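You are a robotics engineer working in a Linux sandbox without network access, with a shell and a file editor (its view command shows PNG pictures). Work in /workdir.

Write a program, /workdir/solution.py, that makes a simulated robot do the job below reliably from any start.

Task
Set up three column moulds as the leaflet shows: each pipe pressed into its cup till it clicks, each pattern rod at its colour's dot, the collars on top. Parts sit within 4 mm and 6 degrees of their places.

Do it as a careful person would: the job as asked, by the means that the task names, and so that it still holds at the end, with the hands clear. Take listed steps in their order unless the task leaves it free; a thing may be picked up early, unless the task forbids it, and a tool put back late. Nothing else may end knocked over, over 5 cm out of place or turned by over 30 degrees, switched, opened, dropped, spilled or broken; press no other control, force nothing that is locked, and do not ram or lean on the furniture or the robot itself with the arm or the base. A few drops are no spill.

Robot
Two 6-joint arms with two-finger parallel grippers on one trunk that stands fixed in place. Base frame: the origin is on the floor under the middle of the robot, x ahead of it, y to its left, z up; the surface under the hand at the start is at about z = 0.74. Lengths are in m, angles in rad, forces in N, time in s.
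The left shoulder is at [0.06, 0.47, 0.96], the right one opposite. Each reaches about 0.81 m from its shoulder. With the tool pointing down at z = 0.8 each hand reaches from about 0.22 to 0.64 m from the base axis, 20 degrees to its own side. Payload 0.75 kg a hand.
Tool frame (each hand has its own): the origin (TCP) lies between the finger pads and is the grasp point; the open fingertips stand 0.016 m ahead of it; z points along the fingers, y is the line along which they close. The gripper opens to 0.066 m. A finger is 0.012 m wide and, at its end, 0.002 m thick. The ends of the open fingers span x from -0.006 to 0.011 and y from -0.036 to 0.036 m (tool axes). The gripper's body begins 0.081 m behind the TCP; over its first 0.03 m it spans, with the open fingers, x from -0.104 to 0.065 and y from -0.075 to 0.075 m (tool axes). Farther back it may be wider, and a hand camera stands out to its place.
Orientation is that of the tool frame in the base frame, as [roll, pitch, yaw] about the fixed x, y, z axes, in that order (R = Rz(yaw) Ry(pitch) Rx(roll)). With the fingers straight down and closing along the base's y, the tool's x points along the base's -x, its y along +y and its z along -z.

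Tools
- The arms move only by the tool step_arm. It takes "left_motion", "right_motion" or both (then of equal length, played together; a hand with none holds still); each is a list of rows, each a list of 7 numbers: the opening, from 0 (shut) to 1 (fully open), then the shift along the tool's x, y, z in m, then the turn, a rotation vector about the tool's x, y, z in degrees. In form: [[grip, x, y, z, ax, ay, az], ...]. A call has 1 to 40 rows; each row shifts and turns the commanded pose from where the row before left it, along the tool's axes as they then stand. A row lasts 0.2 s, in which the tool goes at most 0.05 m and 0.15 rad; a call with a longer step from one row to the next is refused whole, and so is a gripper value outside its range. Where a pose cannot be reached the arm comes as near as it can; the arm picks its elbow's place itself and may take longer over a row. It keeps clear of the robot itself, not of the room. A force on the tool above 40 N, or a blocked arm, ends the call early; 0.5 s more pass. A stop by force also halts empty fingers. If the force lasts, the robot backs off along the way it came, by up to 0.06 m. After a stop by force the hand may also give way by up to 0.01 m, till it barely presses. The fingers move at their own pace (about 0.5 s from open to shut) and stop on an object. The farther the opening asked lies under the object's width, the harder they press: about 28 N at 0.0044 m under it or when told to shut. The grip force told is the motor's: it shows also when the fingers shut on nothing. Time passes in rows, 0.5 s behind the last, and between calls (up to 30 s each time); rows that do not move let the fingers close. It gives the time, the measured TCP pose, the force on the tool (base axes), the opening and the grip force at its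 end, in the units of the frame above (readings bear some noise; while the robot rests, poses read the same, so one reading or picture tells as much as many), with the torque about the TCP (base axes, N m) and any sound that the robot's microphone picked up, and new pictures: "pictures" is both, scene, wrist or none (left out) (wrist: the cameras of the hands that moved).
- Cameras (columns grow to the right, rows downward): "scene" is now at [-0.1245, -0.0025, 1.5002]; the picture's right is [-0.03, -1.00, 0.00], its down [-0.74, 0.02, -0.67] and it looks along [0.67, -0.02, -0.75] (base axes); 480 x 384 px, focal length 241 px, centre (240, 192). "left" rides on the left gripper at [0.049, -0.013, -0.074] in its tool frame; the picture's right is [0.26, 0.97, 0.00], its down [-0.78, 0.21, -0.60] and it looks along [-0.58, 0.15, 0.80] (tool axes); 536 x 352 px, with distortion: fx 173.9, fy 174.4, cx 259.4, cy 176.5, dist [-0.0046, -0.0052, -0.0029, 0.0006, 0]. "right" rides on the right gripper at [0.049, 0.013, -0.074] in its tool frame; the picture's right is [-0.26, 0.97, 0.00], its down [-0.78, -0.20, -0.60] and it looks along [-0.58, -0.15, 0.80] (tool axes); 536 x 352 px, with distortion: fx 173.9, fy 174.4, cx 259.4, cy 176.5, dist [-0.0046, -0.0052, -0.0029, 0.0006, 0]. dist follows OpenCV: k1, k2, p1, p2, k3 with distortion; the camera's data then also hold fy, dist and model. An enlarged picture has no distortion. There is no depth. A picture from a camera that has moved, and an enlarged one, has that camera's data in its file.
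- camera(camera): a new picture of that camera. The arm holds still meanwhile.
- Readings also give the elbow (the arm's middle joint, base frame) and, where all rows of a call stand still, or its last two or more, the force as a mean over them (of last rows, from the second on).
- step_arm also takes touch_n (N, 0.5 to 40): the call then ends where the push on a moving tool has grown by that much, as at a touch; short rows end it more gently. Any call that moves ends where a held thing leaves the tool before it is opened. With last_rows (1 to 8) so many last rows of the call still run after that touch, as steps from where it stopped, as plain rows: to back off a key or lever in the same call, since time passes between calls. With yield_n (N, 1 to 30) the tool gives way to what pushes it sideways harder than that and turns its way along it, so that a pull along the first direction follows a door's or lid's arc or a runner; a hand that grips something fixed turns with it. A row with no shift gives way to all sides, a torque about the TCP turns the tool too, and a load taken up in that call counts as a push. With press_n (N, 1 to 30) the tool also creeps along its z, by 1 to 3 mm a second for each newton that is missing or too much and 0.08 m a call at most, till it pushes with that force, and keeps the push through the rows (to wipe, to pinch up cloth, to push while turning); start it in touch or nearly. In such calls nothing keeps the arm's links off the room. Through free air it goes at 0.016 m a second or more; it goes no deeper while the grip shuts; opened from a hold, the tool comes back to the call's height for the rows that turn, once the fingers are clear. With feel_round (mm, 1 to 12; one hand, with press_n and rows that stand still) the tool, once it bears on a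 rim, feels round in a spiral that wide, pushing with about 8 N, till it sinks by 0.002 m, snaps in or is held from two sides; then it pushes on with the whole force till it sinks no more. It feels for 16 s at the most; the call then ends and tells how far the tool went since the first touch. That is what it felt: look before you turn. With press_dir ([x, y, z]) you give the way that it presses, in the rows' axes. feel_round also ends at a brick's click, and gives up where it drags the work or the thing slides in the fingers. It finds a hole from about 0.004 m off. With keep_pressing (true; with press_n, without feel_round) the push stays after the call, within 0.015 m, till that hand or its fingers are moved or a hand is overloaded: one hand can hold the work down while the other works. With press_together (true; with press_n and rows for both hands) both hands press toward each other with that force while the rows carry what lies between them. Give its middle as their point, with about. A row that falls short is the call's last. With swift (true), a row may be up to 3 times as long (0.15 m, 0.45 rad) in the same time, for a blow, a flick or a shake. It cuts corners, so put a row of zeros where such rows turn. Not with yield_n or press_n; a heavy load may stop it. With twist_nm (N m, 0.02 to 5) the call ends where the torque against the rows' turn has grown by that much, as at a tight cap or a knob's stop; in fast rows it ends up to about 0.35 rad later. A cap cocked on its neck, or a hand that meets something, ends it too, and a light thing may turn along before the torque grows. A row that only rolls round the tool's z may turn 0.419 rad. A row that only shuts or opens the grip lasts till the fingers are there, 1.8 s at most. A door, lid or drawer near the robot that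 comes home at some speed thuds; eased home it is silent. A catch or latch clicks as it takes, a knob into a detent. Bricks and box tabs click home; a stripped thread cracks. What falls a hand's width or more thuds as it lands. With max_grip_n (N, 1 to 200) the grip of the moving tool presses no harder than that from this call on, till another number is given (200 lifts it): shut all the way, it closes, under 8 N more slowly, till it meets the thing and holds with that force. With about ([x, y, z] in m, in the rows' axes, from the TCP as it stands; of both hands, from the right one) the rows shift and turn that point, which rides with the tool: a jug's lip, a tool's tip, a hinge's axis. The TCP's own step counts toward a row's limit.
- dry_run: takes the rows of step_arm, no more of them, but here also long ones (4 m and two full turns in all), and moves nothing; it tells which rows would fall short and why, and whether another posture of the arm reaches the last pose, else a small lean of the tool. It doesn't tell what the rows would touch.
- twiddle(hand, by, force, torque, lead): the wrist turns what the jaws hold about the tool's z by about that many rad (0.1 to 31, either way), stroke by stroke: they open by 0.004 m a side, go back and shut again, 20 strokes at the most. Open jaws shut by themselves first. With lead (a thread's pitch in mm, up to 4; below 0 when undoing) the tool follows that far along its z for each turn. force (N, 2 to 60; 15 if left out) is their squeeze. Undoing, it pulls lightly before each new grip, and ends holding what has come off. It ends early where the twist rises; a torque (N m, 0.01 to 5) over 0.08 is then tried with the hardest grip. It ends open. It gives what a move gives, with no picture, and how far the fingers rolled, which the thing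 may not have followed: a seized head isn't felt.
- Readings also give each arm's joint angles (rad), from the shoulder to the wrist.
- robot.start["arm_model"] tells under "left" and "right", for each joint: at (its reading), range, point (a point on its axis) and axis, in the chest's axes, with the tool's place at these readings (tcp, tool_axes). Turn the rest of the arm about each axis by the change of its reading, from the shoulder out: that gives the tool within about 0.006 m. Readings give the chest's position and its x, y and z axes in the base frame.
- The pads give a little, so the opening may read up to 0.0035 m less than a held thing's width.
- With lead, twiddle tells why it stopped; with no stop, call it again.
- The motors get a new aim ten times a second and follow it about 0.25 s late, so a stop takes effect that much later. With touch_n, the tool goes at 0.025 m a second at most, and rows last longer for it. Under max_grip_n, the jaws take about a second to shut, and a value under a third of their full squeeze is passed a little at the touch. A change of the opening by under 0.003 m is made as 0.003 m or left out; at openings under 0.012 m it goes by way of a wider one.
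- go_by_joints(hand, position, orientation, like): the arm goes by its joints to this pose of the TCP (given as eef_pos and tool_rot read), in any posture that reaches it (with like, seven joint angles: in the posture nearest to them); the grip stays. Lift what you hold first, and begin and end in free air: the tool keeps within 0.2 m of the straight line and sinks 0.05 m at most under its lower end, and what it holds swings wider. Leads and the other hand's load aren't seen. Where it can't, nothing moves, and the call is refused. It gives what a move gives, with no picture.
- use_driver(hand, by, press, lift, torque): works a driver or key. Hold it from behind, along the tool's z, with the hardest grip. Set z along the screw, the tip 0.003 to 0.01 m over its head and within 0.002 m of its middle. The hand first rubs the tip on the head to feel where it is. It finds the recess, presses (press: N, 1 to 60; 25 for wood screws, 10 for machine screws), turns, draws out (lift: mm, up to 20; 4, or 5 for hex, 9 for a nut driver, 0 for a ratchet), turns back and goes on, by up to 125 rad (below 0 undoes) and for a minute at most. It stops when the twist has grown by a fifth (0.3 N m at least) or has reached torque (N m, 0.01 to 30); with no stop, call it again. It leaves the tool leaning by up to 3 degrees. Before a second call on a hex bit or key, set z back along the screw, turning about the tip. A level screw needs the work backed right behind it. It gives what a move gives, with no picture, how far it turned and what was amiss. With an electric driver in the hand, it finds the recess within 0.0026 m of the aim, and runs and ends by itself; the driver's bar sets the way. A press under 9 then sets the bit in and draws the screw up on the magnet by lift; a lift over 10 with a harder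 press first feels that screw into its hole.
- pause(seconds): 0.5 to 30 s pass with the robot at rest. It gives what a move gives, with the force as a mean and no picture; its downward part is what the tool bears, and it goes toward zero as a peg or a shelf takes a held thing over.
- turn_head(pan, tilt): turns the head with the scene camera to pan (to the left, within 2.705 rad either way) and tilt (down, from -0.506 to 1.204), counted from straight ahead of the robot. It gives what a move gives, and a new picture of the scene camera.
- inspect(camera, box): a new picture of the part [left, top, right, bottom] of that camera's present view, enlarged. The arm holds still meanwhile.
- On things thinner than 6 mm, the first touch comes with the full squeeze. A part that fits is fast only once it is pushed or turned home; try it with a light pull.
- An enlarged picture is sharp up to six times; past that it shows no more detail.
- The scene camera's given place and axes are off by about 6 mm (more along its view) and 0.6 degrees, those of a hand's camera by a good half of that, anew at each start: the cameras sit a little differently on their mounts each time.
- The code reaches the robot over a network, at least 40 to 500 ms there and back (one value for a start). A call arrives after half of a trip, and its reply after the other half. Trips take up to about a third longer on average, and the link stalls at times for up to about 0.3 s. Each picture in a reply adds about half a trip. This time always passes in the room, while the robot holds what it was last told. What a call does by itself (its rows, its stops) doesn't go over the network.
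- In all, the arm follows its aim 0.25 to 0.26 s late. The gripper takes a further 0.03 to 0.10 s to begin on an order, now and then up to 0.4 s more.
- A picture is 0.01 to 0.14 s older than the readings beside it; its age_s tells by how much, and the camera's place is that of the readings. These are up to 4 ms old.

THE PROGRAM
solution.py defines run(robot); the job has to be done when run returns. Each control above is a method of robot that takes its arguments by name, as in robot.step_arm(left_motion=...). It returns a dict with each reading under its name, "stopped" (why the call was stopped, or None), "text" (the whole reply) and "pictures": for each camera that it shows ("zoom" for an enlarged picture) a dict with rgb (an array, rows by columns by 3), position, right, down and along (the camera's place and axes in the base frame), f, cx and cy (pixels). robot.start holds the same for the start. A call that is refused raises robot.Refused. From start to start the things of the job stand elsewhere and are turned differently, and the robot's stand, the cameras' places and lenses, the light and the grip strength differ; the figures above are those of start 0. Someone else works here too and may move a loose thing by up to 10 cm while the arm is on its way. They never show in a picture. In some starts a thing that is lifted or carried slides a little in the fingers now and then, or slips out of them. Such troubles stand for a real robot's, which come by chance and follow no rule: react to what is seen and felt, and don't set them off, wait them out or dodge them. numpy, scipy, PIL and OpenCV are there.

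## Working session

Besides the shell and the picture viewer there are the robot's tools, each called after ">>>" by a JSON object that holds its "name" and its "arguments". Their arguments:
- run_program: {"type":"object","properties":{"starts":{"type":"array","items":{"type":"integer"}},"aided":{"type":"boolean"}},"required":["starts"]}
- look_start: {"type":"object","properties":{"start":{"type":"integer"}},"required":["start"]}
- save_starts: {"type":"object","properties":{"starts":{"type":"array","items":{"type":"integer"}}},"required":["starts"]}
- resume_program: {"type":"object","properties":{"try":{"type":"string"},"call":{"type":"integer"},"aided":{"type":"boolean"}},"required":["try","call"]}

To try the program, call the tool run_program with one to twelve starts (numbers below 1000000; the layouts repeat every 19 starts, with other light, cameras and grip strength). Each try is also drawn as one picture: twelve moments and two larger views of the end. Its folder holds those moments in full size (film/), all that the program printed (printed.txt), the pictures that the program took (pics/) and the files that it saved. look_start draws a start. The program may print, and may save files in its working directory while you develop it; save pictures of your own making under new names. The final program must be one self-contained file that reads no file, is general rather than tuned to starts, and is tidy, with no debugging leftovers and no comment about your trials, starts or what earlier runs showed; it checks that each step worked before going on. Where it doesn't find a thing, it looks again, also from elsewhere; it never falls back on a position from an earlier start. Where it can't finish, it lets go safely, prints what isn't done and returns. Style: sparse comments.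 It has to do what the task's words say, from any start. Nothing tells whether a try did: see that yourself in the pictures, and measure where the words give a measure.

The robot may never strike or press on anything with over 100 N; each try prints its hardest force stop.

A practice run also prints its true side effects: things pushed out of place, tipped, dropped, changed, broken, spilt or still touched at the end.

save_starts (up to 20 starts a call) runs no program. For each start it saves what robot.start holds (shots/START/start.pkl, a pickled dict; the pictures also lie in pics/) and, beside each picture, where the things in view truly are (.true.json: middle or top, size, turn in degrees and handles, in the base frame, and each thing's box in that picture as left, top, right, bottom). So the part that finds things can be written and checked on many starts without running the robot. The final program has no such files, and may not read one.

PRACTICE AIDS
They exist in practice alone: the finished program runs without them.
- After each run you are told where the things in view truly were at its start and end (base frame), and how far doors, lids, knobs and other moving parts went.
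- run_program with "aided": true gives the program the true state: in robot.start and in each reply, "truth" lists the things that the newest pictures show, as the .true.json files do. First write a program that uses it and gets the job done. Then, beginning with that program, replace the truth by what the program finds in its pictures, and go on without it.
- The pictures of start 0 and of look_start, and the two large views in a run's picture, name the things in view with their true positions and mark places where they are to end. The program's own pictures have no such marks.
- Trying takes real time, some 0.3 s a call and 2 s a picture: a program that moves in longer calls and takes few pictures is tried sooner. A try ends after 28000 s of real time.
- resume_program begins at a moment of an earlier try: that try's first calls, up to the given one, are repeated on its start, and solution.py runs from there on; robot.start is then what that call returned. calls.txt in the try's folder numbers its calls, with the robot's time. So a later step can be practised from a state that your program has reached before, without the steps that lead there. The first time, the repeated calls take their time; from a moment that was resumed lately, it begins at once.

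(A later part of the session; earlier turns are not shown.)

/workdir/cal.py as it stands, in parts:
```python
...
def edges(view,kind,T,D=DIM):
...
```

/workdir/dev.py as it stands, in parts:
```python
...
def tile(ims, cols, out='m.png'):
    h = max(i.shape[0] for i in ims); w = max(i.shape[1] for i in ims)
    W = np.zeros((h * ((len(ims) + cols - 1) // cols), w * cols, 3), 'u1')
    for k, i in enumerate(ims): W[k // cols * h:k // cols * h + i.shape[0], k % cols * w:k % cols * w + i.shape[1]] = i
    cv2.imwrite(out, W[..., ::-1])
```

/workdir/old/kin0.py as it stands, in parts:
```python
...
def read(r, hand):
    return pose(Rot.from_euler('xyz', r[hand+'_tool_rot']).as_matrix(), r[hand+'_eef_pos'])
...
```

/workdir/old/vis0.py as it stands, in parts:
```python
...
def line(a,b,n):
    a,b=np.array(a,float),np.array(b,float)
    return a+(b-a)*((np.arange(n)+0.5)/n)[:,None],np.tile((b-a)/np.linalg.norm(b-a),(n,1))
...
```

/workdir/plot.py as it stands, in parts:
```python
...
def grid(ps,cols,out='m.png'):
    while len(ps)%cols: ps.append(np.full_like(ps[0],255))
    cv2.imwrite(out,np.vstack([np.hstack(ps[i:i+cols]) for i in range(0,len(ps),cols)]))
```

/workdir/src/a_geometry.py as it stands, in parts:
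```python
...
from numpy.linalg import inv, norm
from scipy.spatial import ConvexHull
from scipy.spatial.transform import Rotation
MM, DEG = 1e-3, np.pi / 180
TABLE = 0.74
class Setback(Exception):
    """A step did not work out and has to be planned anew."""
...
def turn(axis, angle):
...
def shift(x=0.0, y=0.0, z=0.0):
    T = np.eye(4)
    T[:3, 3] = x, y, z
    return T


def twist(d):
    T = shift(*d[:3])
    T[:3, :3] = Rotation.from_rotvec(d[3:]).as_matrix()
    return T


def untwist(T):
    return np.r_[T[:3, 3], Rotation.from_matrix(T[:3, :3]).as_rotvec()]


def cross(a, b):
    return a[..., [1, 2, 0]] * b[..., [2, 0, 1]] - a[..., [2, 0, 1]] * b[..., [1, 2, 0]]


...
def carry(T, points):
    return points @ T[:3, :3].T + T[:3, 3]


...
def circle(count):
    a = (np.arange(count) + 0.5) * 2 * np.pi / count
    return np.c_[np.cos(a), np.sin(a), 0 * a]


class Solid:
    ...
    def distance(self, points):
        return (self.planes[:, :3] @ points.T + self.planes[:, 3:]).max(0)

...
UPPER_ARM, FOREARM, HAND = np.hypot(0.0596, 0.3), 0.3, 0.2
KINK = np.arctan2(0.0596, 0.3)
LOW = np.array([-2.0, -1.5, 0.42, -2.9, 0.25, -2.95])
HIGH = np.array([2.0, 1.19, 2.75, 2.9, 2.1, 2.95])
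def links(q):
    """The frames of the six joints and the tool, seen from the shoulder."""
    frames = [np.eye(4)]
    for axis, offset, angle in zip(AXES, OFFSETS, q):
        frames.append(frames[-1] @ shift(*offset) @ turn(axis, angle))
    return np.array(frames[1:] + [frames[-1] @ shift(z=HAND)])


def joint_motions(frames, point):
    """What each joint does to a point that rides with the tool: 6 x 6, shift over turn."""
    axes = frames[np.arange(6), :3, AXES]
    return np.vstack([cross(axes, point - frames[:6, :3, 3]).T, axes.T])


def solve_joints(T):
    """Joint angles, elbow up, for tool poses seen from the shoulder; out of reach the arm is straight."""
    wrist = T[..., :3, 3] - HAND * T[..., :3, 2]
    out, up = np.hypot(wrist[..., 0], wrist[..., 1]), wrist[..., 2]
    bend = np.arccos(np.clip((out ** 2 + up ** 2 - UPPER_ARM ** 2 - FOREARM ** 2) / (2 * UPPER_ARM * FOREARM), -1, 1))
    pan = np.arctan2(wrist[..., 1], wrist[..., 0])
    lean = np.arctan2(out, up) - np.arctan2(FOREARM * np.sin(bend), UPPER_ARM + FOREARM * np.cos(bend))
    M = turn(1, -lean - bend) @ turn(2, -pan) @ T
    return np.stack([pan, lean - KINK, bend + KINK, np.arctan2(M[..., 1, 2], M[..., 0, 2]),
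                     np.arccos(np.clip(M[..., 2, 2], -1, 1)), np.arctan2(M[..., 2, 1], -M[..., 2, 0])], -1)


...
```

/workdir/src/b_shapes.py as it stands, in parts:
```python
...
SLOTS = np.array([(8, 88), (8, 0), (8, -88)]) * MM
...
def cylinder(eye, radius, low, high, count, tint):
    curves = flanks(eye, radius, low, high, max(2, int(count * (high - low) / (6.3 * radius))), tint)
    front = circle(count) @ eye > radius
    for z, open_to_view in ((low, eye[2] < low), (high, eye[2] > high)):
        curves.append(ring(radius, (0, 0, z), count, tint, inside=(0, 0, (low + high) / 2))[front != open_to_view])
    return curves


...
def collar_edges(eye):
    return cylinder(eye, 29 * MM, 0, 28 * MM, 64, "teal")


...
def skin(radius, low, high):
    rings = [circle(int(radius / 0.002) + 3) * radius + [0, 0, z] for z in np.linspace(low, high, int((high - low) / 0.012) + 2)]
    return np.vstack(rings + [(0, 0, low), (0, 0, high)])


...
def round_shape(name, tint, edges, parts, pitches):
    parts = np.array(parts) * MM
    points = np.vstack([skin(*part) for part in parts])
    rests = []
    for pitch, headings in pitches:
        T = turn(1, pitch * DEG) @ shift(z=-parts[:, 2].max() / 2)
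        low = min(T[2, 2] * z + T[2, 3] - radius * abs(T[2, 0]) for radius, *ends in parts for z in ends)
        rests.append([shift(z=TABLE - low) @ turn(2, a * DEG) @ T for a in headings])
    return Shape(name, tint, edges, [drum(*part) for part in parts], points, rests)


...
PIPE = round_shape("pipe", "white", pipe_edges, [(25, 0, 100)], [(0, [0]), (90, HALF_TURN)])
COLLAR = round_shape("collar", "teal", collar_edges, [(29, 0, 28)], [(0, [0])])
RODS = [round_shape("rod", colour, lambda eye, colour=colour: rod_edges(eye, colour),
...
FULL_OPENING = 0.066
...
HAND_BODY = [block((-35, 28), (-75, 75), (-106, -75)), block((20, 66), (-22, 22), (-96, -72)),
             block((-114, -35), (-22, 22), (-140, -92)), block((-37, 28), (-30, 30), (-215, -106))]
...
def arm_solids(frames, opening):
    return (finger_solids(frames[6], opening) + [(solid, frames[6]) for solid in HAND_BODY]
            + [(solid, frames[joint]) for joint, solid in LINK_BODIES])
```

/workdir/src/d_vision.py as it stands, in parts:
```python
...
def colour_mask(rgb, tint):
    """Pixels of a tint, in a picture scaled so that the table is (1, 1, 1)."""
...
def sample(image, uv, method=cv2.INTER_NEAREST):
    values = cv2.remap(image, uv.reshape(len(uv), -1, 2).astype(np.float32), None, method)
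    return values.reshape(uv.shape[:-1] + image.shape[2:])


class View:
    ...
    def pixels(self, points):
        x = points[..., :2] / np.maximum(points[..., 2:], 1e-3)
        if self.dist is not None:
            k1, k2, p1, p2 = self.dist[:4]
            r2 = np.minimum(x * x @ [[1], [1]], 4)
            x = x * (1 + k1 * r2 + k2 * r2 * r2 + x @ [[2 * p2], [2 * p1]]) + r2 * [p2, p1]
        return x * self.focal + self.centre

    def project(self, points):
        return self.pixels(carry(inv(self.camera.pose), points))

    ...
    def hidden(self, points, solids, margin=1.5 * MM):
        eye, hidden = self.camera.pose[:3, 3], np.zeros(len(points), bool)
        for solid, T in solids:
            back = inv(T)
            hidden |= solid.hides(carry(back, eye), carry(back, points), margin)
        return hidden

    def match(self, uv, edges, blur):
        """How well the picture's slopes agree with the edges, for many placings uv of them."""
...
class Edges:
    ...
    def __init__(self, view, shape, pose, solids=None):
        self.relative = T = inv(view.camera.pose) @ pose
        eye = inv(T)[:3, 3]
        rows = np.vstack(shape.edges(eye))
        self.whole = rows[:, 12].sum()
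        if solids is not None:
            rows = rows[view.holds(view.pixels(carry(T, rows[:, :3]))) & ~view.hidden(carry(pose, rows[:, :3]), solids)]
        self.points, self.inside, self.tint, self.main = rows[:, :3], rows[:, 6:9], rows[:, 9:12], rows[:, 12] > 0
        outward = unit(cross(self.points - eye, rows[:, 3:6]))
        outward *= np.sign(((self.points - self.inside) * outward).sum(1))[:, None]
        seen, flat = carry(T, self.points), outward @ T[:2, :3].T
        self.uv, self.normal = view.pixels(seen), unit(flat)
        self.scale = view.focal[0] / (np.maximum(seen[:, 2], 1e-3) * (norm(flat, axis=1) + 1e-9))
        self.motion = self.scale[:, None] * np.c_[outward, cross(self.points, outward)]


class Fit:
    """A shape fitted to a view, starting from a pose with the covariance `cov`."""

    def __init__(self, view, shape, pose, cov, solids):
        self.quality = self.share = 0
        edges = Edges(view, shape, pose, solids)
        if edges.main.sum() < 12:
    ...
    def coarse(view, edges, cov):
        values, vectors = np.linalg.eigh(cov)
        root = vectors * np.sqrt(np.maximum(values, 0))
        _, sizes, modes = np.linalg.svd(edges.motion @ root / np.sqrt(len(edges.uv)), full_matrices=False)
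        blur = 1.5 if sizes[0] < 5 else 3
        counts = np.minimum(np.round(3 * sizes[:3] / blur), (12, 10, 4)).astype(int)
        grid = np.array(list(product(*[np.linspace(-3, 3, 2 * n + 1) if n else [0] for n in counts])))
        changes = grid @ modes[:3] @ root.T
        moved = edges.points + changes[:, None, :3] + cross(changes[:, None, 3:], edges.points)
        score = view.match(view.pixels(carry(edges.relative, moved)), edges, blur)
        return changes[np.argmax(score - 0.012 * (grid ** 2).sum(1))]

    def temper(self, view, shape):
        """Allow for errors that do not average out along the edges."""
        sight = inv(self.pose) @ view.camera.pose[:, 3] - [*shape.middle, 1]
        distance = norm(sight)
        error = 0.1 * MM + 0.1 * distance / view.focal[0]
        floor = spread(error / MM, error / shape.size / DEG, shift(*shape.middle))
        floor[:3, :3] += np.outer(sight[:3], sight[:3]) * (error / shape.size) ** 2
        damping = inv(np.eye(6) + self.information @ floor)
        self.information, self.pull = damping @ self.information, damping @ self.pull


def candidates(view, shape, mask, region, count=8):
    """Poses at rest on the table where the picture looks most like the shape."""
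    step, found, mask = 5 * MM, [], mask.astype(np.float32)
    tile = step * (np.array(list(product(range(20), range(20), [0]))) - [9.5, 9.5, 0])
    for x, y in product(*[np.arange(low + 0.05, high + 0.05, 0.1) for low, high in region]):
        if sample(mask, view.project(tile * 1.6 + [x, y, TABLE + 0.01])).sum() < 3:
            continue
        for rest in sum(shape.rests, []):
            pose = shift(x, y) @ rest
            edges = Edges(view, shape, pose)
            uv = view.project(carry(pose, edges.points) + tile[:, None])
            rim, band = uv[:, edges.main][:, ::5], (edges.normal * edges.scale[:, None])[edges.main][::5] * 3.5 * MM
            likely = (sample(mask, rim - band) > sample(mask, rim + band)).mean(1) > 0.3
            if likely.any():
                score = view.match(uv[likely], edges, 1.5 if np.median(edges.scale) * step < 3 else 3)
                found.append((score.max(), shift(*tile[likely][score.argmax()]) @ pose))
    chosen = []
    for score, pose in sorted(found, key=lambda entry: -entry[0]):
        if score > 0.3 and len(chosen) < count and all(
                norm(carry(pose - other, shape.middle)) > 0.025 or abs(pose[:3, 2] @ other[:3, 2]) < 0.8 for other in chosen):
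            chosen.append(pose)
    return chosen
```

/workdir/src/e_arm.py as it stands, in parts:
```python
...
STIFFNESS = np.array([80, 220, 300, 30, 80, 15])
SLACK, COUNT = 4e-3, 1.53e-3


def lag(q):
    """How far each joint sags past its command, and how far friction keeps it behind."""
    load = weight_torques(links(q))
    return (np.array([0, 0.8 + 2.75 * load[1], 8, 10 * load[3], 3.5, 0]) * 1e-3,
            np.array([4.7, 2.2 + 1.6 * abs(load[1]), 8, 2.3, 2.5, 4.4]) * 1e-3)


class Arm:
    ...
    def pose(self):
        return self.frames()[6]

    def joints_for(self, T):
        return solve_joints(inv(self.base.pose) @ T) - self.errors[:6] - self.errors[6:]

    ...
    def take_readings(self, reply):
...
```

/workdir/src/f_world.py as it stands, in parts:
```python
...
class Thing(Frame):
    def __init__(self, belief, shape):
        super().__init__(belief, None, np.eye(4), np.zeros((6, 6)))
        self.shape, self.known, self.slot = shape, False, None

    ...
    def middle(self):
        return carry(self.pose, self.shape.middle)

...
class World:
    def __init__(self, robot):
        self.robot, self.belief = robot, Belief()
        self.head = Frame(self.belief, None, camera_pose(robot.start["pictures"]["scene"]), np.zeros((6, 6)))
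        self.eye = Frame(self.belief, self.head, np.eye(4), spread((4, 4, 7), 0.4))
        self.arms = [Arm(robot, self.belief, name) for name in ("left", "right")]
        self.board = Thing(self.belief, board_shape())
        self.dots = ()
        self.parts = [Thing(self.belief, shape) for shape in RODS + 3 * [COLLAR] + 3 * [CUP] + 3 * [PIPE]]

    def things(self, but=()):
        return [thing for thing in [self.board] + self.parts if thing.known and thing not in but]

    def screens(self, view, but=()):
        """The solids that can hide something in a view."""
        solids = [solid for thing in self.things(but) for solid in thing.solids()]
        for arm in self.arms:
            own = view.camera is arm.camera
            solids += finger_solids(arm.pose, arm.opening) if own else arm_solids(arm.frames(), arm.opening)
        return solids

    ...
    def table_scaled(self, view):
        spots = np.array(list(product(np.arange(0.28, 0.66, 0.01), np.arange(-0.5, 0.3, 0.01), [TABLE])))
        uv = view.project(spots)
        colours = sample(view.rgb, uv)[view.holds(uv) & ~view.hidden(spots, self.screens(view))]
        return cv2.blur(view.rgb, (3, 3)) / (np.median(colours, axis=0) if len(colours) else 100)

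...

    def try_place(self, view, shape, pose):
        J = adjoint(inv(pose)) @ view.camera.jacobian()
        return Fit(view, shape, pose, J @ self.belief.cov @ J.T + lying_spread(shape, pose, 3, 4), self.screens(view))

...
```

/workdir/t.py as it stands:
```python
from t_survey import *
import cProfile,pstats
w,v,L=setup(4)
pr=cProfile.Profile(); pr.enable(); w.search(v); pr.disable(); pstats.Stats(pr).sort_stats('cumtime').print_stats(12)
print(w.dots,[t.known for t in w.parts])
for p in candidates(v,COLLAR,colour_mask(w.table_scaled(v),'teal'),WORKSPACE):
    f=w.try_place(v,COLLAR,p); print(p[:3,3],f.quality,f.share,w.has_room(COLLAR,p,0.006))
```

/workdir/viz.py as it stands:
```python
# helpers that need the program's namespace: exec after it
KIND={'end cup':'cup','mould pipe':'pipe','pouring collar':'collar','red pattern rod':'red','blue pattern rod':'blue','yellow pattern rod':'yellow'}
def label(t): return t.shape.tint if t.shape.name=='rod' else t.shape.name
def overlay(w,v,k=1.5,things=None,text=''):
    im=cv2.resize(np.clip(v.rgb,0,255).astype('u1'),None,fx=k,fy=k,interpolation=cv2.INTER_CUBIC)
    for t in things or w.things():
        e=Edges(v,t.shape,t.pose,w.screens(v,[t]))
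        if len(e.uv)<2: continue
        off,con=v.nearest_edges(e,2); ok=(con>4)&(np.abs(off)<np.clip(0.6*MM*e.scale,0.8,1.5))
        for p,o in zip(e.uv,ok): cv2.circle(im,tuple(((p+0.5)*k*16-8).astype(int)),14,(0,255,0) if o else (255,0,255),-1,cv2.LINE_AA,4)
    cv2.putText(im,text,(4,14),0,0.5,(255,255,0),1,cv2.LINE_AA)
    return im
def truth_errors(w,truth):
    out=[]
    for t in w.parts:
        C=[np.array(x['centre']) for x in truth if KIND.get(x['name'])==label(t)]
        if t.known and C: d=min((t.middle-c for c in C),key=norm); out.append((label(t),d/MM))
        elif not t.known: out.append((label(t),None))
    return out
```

```bash
cd /workdir && python3 - <<'EOF'
s=open('src/d_vision.py').read()
s=s.replace("""        self.motion = self.scale[:, None] * np.c_[outward, cross(self.points, outward)]
""","""        self.motion = self.scale[:, None] * np.c_[outward, cross(self.points, outward)]

    def placings(self, view, twists, amounts):
        \"\"\"The edges' pixels, to first order, for each row of amounts of the twists.\"\"\"
        steps = twists[:, None, :3] + cross(twists[:, None, 3:], self.points)
        flow = (view.pixels(carry(self.relative, self.points + 1e-3 * steps)) - self.uv) * 1e3
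        basis = np.vstack([flow.reshape(len(twists), -1), self.uv.ravel()]).astype(np.float32)
        return (np.c_[amounts, np.ones(len(amounts))].astype(np.float32) @ basis).reshape(len(amounts), -1, 2)
""")
a=s.index("        changes = grid @"); b=s.index("    def temper")
s=s[:a]+'''        twists = modes[:3] @ root.T
        score = view.match(edges.placings(view, twists, grid), edges, blur)
        return grid[np.argmax(score - 0.012 * (grid ** 2).sum(1))] @ twists

'''+s[b:]
s=s.replace("""            uv = view.project(carry(pose, edges.points) + tile[:, None])
            rim, band = uv[:, edges.main][:, ::5], (edges.normal * edges.scale[:, None])[edges.main][::5] * 3.5 * MM
""","""            uv = edges.placings(view, np.c_[pose[:3, :3], np.zeros((3, 3))], tile)
            probes = np.flatnonzero(edges.main)[::5]
            rim, band = uv[:, probes], (edges.normal * edges.scale[:, None] * 3.5 * MM)[probes].astype(np.float32)
""").replace(".astype(np.float32), None, method)",".astype(np.float32, copy=False), None, method)")
open('src/d_vision.py','w').write(s)
EOF
cat >> t.py <<'EOF'
ims=[]
for t,p in zip(w.parts[3:6],candidates(v,COLLAR,colour_mask(w.table_scaled(v),'teal'),WORKSPACE)):
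    t.lay(w.try_place(v,COLLAR,p).pose,1,1); im=overlay(w,v,6); u=(v.project(t.middle[None])[0]*6).astype(int); ims.append(im[u[1]-200:u[1]+200,u[0]-200:u[0]+200])
tile(ims,3)
EOF
OMP_NUM_THREADS=1 python3 t.py | cut -c1-170 | grep -v '^$'
```

```text
         2114722 function calls (2109352 primitive calls) in 8.011 seconds
   Ordered by: cumulative time
   List reduced from 240 to 12 due to restriction <12>
   ncalls  tottime  percall  cumtime  percall filename:lineno(function)
        1    0.002    0.002    8.023    8.023 <string>:680(search)
        7    0.974    0.139    5.250    0.750 <string>:510(candidates)
     4010    0.253    0.000    3.431    0.001 <string>:437(__init__)
       90    0.050    0.001    2.005    0.022 <string>:463(__init__)
       80    0.005    0.000    1.829    0.023 <string>:704(try_place)
      451    0.052    0.000    1.220    0.003 <string>:404(hidden)
    10973    0.045    0.000    0.997    0.000 <string>:376(sample)
    10973    0.915    0.000    0.915    0.000 {remap}
    79441    0.895    0.000    0.895    0.000 {method 'reduce' of 'numpy.ufunc' objects}
    14102    0.674    0.000    0.791    0.000 <string>:89(hides)
     3650    0.333    0.000    0.772    0.000 <string>:452(placings)
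        7    0.000    0.000    0.607    0.087 <string>:366(colour_mask)
('red', 'blue', 'yellow') [True, True, True, False, False, False, True, True, True, True, True, True]
[ 0.48 -0.26  0.74] 0.5975609756097561 1.0 True
[ 0.59 -0.28  0.74] 0.5975609756097561 1.0 True
[ 0.35 -0.3   0.74] 0.573170731707317 1.0 True
```

View /workdir/m.png

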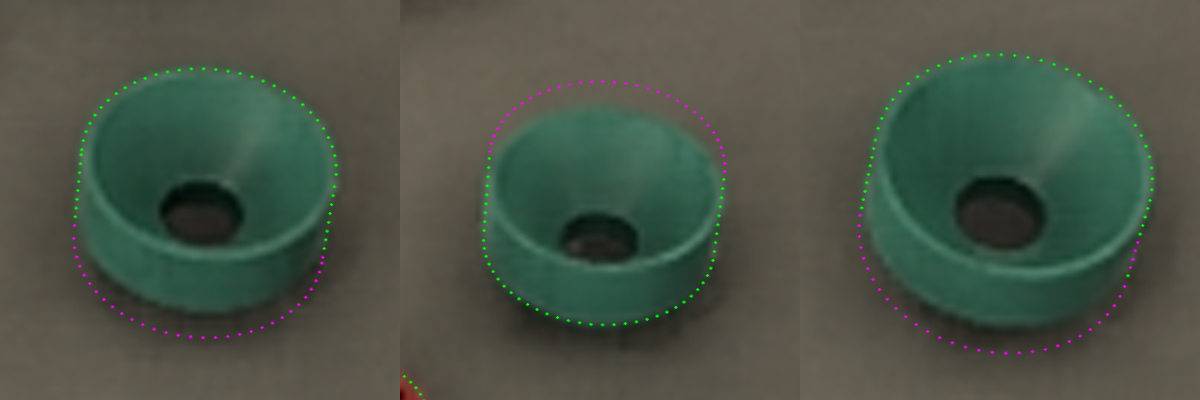

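```bash
cd /workdir && python3 - <<'EOF'
s=open('src/b_shapes.py').read()
s=s.replace('cylinder(eye, 29 * MM, 0, 28 * MM, 64, "teal")','cylinder(eye, 29 * MM, 8 * MM, 28 * MM, 64, "teal")').replace("[(29, 0, 28)]","[(21.5, 0, 8), (29, 8, 28)]")
s=s.replace("    points = np.vstack([skin(*part) for part in parts])","    points = np.vstack([skin(max(radius, 7 * MM), low, high) for radius, low, high in parts])")
open('src/b_shapes.py','w').write(s)
s=open('src/a_geometry.py').read()
s=s.replace("/ (2 * UPPER_ARM * FOREARM), -1, 1))","/ (2 * UPPER_ARM * FOREARM), -1, 0.985))").replace("LOW = np.array([-2.0, -1.5, 0.42,","LOW = np.array([-2.0, -1.5, 0.375,").replace("out of reach the arm is straight","out of reach the elbow is past its limit")
open('src/a_geometry.py','w').write(s)
EOF
cat >> src/e_arm.py <<'EOF'

    def solids(self, q=None):
        return arm_solids(self.frames(q), self.opening)

    def take_over(self):
        """Makes the robot's commanded pose a known one."""
        self.aim, self.sense, self.trim = self.q - lag(self.q)[0], np.zeros(6), np.zeros(6)
        T = self.shoulder @ links(self.aim)[6]
        self.take_readings(self.robot.go_by_joints(hand=self.name, position=T[:3, 3].tolist(),
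                                                   orientation=Rotation.from_matrix(T[:3, :3]).as_euler("xyz").tolist()))

    def send(self, aims):
        """Commands joint angles, a row each. Returns the robot's words."""
        rows, words = [], ""
        for aim in aims:
            while True:
                step = untwist(inv(links(self.aim)[6]) @ links(aim)[6])
                part = 1 / np.ceil(max(norm(step[:3]) / 0.046, norm(step[3:]) / 0.14, 1))
                reached = self.aim + part * (aim - self.aim)
                step = untwist(inv(links(self.aim)[6]) @ links(reached)[6])
                rows.append([self.grip, *step[:3].tolist(), *(step[3:] / DEG).tolist()])
                self.aim = reached
                if part == 1:
                    break
        rows.append([self.grip] + [0] * 6)
        for first in range(0, len(rows), 40):
            reply = self.robot.step_arm(**{self.name + "_motion": rows[first:first + 40]})
            self.take_readings(reply)
            words += reply["text"]
            if reply["stopped"]:
                self.take_over()
                raise Setback(f"the {self.name} arm was stopped: {reply['stopped']}")
        return words

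    def follow(self, path, stride=0.035, free=True, force=(0, 0, 0)):
        """Goes through joint angles, leading each joint by its sag and friction, and bearing on something with `force`."""
        aims, q = [], self.q
        for target in path:
            step = target - q
            self.sense = np.where(np.abs(step) > 0.3 * COUNT, np.sign(step), self.sense)
            count = 1 + int(max(norm(links(target)[6, :3, 3] - links(q)[6, :3, 3]) / stride, np.abs(step).max() / (4 * stride)))
            for k in range(1, count + 1):
                self.trim *= np.exp(-np.abs(step).max() / count / 0.4)
                sag, friction = lag(q + step * k / count)
                aims.append(q + step * k / count - sag + friction * self.sense + self.trim)
            q = target
        frames = links(q)
        push = joint_motions(frames, carry(frames[6], PINCH))[:3].T @ force / STIFFNESS
        words = self.send([aim + push for aim in aims])
        if free:
            self.trim += np.clip(q - self.q, -0.02, 0.02)
        return words

    def glide(self, T, stride=0.012, **options):
        """Moves the tool along a straight line."""
        start = self.pose
        step = untwist(inv(start) @ T)
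        count = 1 + int(norm(step[:3]) / 0.03)
        path = [self.joints_for(start @ twist(step * k / count)) for k in range(1, count + 1)]
        return self.follow(np.clip(path, LOW - 0.02, HIGH + 0.02), stride, **options)

    def nudge(self, point, move):
        """Shifts a point that rides with the tool a little sideways, by the wrist, whose joints are the finest."""
        J = joint_motions(self.frames(), point)[:2, 3:5]
        step = np.linalg.solve(J.T @ J + 0.015 ** 2 * np.eye(2), J.T @ move[:2])
        self.follow([self.q + np.r_[0, 0, 0, step, 0]])

    def set_grip(self, opening):
        self.grip = float(np.clip(opening / FULL_OPENING, 0, 1))
        self.send([self.aim] * 2)
EOF
python3 - <<'EOF'
s=open('/workdir/src/e_arm.py').read()
s=s.replace("SLACK, COUNT = 4e-3, 1.53e-3","SLACK, COUNT = 4e-3, 1.53e-3\nPINCH = np.array([3, 0, 9]) * MM")
open('/workdir/src/e_arm.py','w').write(s)
s=open('/workdir/src/f_world.py').read()
s=s.replace("if own else arm_solids(arm.frames(), arm.opening)","if own else arm.solids()")
s=s.replace("        self.dots = ()\n","        self.dots, self.clutter = (), np.zeros((0, 3))\n")
s=s.replace("""    def try_place(self""","""    def map_clutter(self, view):
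        \"\"\"Whatever else is not bare table: low in front, and a wall that leans back from where the leaflets stand.\"\"\"
        xs, ys = np.arange(0.26, 0.9, 0.012), np.arange(-0.85, 0.65, 0.012)
        cells = np.array(list(product(xs, ys, [TABLE])))
        uv, rgb = view.project(cells), self.table_scaled(view)
        seen = view.holds(uv) & ~view.hidden(cells, self.screens(view), 10 * MM)
        bare = sample(colour_mask(rgb, "table").astype(np.float32), uv) > 0
        ahead = (cells[:, 0] > self.board.middle[0] + 0.08) & (np.abs(cells[:, 1] - self.board.middle[1]) < 0.1)
        covered = (seen & ~bare & ahead).reshape(len(xs), -1)
        foot = np.median(xs[covered.argmax(0)][covered.any(0)]) if covered.any() else xs[-1]
        taken = (seen & ~bare).reshape(len(xs), -1).astype(np.uint8)
        taken = cv2.morphologyEx(taken, cv2.MORPH_OPEN, np.ones((2, 2), np.uint8)).ravel() > 0
        low = cells[taken & (cells[:, 0] < foot + 0.03)] + [0, 0, 0.03]
        wall = cells[taken & (np.abs(cells[:, 0] - foot - 0.03) < 0.006)] - [0.035, 0, 0]
        self.clutter = np.vstack([low] + [wall + [0.45 * z, 0, z] for z in np.arange(0, 0.29, 0.02)])

    def try_place(self""")
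open('/workdir/src/f_world.py','w').write(s)
EOF
cat > src/g_plan.py <<'EOF'
# ---------------------------------------------------------------- grasps and paths

class Part:
    """How a kind of part is held and fitted. Heights are in mm over the board's foot, or over the part's own."""

    def __init__(self, width, grips, tilts, seat, mouth, clear):
        self.width, self.grips, self.tilts = width * MM, np.array(grips) * MM, np.array(tilts) * DEG
        self.seat, self.mouth, self.clear = seat * MM, mouth * MM, clear * MM


PARTS = {"cup": Part(58, [17], range(0, 51, 10), seat=12.5, mouth=18.5, clear=18.5),
         "pipe": Part(50, [40, 55, 70, 85], range(0, 81, 10), seat=15.5, mouth=34.5, clear=34.5),
         "rod": Part(14, [129], range(0, 51, 10), seat=15.5, mouth=115.5, clear=115.5),
         "collar": Part(58, [19], range(0, 51, 10), seat=107.5, mouth=115.5, clear=155.5)}
SPINS = turn(2, np.arange(0, 360, 12) * DEG)
END_OVER_END = shift(z=0.1) @ turn(1, np.pi)


def grasp(height, tilt):
    """The tool's pose in a part's frame."""
    return shift(z=height) @ turn(1, np.pi - tilt) @ shift(*-PINCH)


def strain(q):
    room = np.minimum(q - LOW, HIGH - q)
    cost = (1 - np.clip(room / [0.3, 0.12, 0.4, 0.4, 0.45, 0.3], 0, 1)) ** 2 @ [1, 1.5, 2.5, 1, 1.5, 1]
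    return np.where(room.min(-1) > 0, cost + 0.12 * q[..., 3] ** 2 + 0.06 * q[..., 5] ** 2, np.inf)


def gap(solids, points):
    near = points[norm(points - solids[0][1][:3, 3], axis=1) < 0.33]
    return min(solid.distance(carry(inv(T), near)).min() for solid, T in solids) if len(near) else 1.0


def headroom(solids):
    """Height over the table and over the robot's own platform."""
    corners = np.vstack([carry(T, solid.corners) for solid, T in solids])
    return np.minimum(corners[:, 2] - TABLE, np.maximum(corners[:, 0] - 0.2, corners[:, 2] - 0.84)).min()


def cloud(things):
    return np.vstack([np.zeros((0, 3))] + [carry(thing.pose, thing.shape.points) for thing in things])


class Site:
    """A place where a part is picked up or put down, with what stands around it."""

    def __init__(self, world, thing, poses, rise, snug=()):
        self.poses, self.rise, self.shape, self.clutter = poses, rise, thing.shape, world.clutter
        self.others, self.snug = cloud(world.things([thing, *snug])), cloud(snug)
        self.best = {}

    def stance(self, arm, hold):
        """The cost and the tool pose of the best way round to hold the part here."""
        key = arm, hold.tobytes()
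        if key not in self.best:
            tools = np.vstack([pose @ SPINS @ hold for pose in self.poses])
            q = arm.joints_for(tools)
            costs = np.maximum(strain(q), strain(arm.joints_for(shift(z=self.rise) @ tools)))
            costs[np.abs(tools[:, 2, 1]) > 0.55] = np.inf
            costs += 3 * tools[:, 2, 1] ** 2
            best = np.inf, None
            for i in np.argsort(costs):
                if costs[i] >= best[0]:
                    break
                cost = costs[i] + self.crowding(arm_solids(arm.frames(q[i]), FULL_OPENING)[:-3] + arm.solids(q[i])[-2:])
                best = (cost, tools[i]) if cost < best[0] else best
            self.best[key] = best
        return self.best[key]

    def crowding(self, solids):
        if headroom(solids[:2]) < 2 * MM:
            return np.inf
        room = min(headroom(solids[2:]), gap(solids, self.others), gap(solids[4:], self.snug))
        if room < 3 * MM:
            return np.inf
        return 4 * max(0, 1 - room / 0.022) ** 2 + 0.7 * max(0, 1 - gap(solids, self.clutter) / 0.015) ** 2


def holds_of(shape):
    part = PARTS[shape.name]
    holds = [grasp(height, tilt) for height, tilt in product(part.grips, part.tilts)]
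    return [hold for hold in holds if gap([(solid, hold) for solid in HAND_BODY], shape.points) > 12 * MM]


def fitting_cost(arm, shape, hold):
    """A part is fitted best with an upright hand whose camera sees its lower end."""
    seen = carry(inv(hold @ arm.camera.local), circle(16) * 0.024)
    out = np.clip((np.abs(seen[:, 1]) / seen[:, 2] - 0.85) / 0.15, 0, 1).mean()
    return 1.5 * out + 1.2 * (1 + hold[2, 2])


def pick_site(world, thing):
    poses = [thing.pose] + ([thing.pose @ END_OVER_END] if thing.shape is PIPE else [])
    return Site(world, thing, poses, 0.045)


def slot_site(world, thing, slot):
    part = PARTS[thing.shape.name]
    snug = [world.board] + [other for other in world.things([thing]) if other.slot == slot]
    return Site(world, thing, [world.board.pose @ shift(*SLOTS[slot], part.seat)], part.clear - part.seat + 0.015, snug)


def free_sites(world, thing, count=10):
    """Upright places on bare table, near both shoulders and well apart from everything."""
    spots = np.array(list(product(np.arange(0.28, 0.6, 0.015), np.arange(-0.5, 0.4, 0.015))))
    taken = np.vstack([cloud(world.things([thing])), world.clutter])[:, :2]
    room = cKDTree(taken).query(spots)[0]
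    reach = np.hypot(spots[:, 0] - 0.06, np.abs(spots[:, 1]) + 0.47)
    chosen = []
    for i in np.argsort(np.maximum(reach, 0.56) - 1.5 * np.minimum(room, 0.085)):
        if room[i] > 0.045 and len(chosen) < count and all(norm(spots[i] - other) > 0.05 for other in chosen):
            chosen.append(spots[i])
    return [Site(world, thing, [shift(*spot, TABLE)], 0.045) for spot in chosen]


def best_move(world, thing, source, target, fitted):
    """(cost, arm, hold) for taking a part from one site to another."""
    best = np.inf, None, None
    for arm, hold in product(world.arms, holds_of(thing.shape)):
        cost = fitting_cost(arm, thing.shape, hold) if fitted else 0.4 * (1 + hold[2, 2])
        for site in (source, target):
            if cost < best[0]:
                cost += site.stance(arm, hold)[0]
        best = (cost, arm, hold) if cost < best[0] else best
    return best


def plan_move(world, things, slot):
    """The next move toward filling a slot: (thing, arm, hold, source, target, whether the target is the slot)."""
    options = []
    for thing in things:
        source, goal = pick_site(world, thing), slot_site(world, thing, slot)
        cost, arm, hold = best_move(world, thing, source, goal, True)
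        options.append((cost - 2 * thing.moves, thing, arm, hold, source, goal, True))
    for _, thing, _, _, source, goal, _ in list(options):
        for spot in free_sites(world, thing) if min(option[0] for option in options) > 1.8 else []:
            second = best_move(world, thing, spot, goal, True)[0] + 1.5
            if second < min(option[0] for option in options):
                first, arm, hold = best_move(world, thing, source, spot, False)
                options.append((first + second, thing, arm, hold, source, spot, False))
    best = min(options, key=lambda option: option[0])
    return best[1:] if best[0] < np.inf else None


def plan_path(world, arm, goal):
    """Joint angles that lead to a tool pose over the lowest level that is clear."""
    points = cloud(world.things([arm.held]))

    def room(q):
        frames = arm.frames(q)
        solids = arm_solids(frames, arm.opening)
        solids = solids[:-3] + solids[-2:] + [(solid, frames[6] @ arm.held.local) for solid in (arm.held.shape.solids if arm.held else [])]
        return min(headroom(solids), gap(solids, points), gap(solids, world.clutter) + 0.01)

    def raised(T, level):
        heights = np.linspace(T[2, 3], level, 1 + int(np.ceil(max(level - T[2, 3], 0) / 0.04)))
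        return [np.clip(arm.joints_for(shift(z=z - T[2, 3]) @ T), LOW, HIGH) for z in heights]

    best = -np.inf, None
    for level in np.arange(min(arm.pose[2, 3], goal[2, 3]), 1.16, 0.03):
        up, down = raised(arm.pose, level), raised(goal, level)[::-1]
        count = 3 + int(np.abs(down[0] - up[-1]) @ [0.6, 0.5, 0.4, 0.15, 0.25, 0.08] / 0.02)
        least = 0.028
        for q in np.linspace(up[-1], down[0], count):
            least = min(least, room(q))
            if least <= best[0]:
                break
        best = (least, up[1:] + down) if least > best[0] + 0.001 else best
        if least >= 0.028:
            break
    if best[0] < 0.003:
        raise Setback("no clear way")
    return best[1]
EOF
sed -i 's/from scipy.spatial import ConvexHull/from scipy.spatial import ConvexHull, cKDTree/' src/a_geometry.py
sed -i 's/self.shape, self.known, self.slot = shape, False, None/self.shape, self.known, self.slot, self.moves = shape, False, None, 0/' src/f_world.py
OMP_NUM_THREADS=1 python3 t_survey.py 0 1 2 3 5 6 7 8 9 > t1.txt & cd /workdir; OMP_NUM_THREADS=1 python3 t_survey.py 10 11 12 13 14 15 16 17 18; wait; cat t1.txt
```

```text
10 f 711 t7.7 board [ 499.43 -319.67] missing [] max err 10.9 | 1 .........++++ 1 ++.+++++.+++. 1 ........+++.+ 1 ++++.++.+++.+ | mean [-9.62  0.75] sd [0.54 1.1 ]
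11 f 711 t7.5 board [ 510.98 -169.62] missing [] max err 5.3 | 1 ........+++++ 1 ++++++...++.. 1 +.+.....++.++ 1 +++++.+.++... | mean [1.76 0.47] sd [1.66 1.49]
12 f 716 t8.1 board [ 562.12 -230.19] missing [] max err 12.5 | 1 +++....+.++++ 1 +++++++++..+. 1 +.......+++++ 1 ++++++...+..+ | mean [ 2.63 -9.37] sd [0.59 1.04]
13 f 712 t8.2 board [ 514.48 -229.32] missing [] max err 14.6 | 1 .......++++++ 1 +.++++.+.+... 1 +.......++.++ 1 +++.++..++..+ | mean [ 4.34 -8.48] sd [2.08 1.26]
14 f 713 t7.7 board [ 513.44 -217.69] missing [] max err 7.5 | 1 +.....+++++++ 1 ++++++.+.++.. 1 +.......+..++ 1 +.+.++...+.+. | mean [3.82 1.92] sd [2.24 1.01]
15 f 710 t6.5 board [516.61 -20.57] missing [] max err 9.4 | 1 +.+..+.++++++ 1 .+++++++..... 1 ++......+++.+ 1 ++...++..+... | mean [ 6.71 -0.59] sd [0.67 0.83]
16 f 710 t5.9 board [502.03 -25.18] missing [] max err 10.7 | 1 +.+....+++.++ 1 .+++++++..... 1 +.++..+.+++++ 1 +.++..+.+.... | mean [-7.12 -5.35] sd [1.29 0.74]
17 f 711 t6.7 board [512.71 -13.44] missing [] max err 8.7 | 1 +.+...+++++++ 1 .+++++++..+.. 1 +++.....++.++ 1 +++..++..+... | mean [2.95 5.95] sd [1.05 1.16]
18 f 716 t5.6 board [506.12 -25.28] missing ['cup'] max err 7.7 | 1 +.....+++.++ 1 .+++++++.... 1 +.+......+.+ 1 +++..++..... | mean [-3.15 -5.66] sd [0.66 0.89]
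0 f 711 t7.4 board [ 515.09 -126.71] missing [] max err 10.6 | 1 +.+....++++++ 1 ++++++.+..+.. 1 +.......++.++ 1 +++.+.+..+.+. | mean [ 5.45 -6.48] sd [1.45 1.2 ]
1 f 712 t6.5 board [517.89 -18.41] missing [] max err 12.4 | 1 ++...+.++++++ 1 .+++++++..... 1 +++.+...++++. 1 +++.++..+.... | mean [8.09 1.18] sd [2.05 1.37]
2 f 709 t8.1 board [ 514.42 -126.37] missing ['cup'] max err 10.0 | 1 ...+...+++++ 1 ++++++++...+ 1 +........+.. 1 +.+.+++..... | mean [ 4.55 -5.71] sd [1.52 1.46]
3 f 710 t7.5 board [ 500.15 -173.79] missing [] max err 10.8 | 1 .........++++ 1 +++++..++++.. 1 +........+.X+ 1 +++.+.+..+.++ | mean [-8.21 -3.24] sd [0.66 0.45]
5 f 706 t6.9 board [ 512.3  -235.55] missing ['pipe'] max err 19.3 | 1 .......+++++ 1 ++++.+.+.... 1 +.......++++ 1 +++..++..+.+ | mean [  2.61 -14.16] sd [2.9  2.28]
6 f 709 t8.8 board [ 513.12 -332.52] missing ['cup'] max err 16.0 | 1 .........+++ 1 ++..++++++.+ 1 ..........++ 1 +++.+++...++ | mean [  4.19 -12.01] sd [1.2  0.92]
7 f 709 t7.1 board [ 511.54 -168.26] missing ['cup'] max err 6.2 | 1 .+.....+.+++ 1 ++.+++.++... 1 ++.......+.+ 1 +++.+++..+.+ | mean [1.68 2.1 ] sd [2.02 1.05]
8 f 709 t6.8 board [ 560.75 -123.07] missing [] max err 4.6 | 1 +.+...+.+++++ 1 +++++.++..... 1 +++.....++.++ 1 +++.+++..+... | mean [ 1.26 -3.1 ] sd [0.99 0.91]
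9 f 711 t5.4 board [510.09 -13.63] missing [] max err 8.2 | 1 +......+++++. 1 .+++++++..... 1 +.+.+...++++. 1 +.+.++....... | mean [1.16 6.07] sd [0.49 0.81]
```

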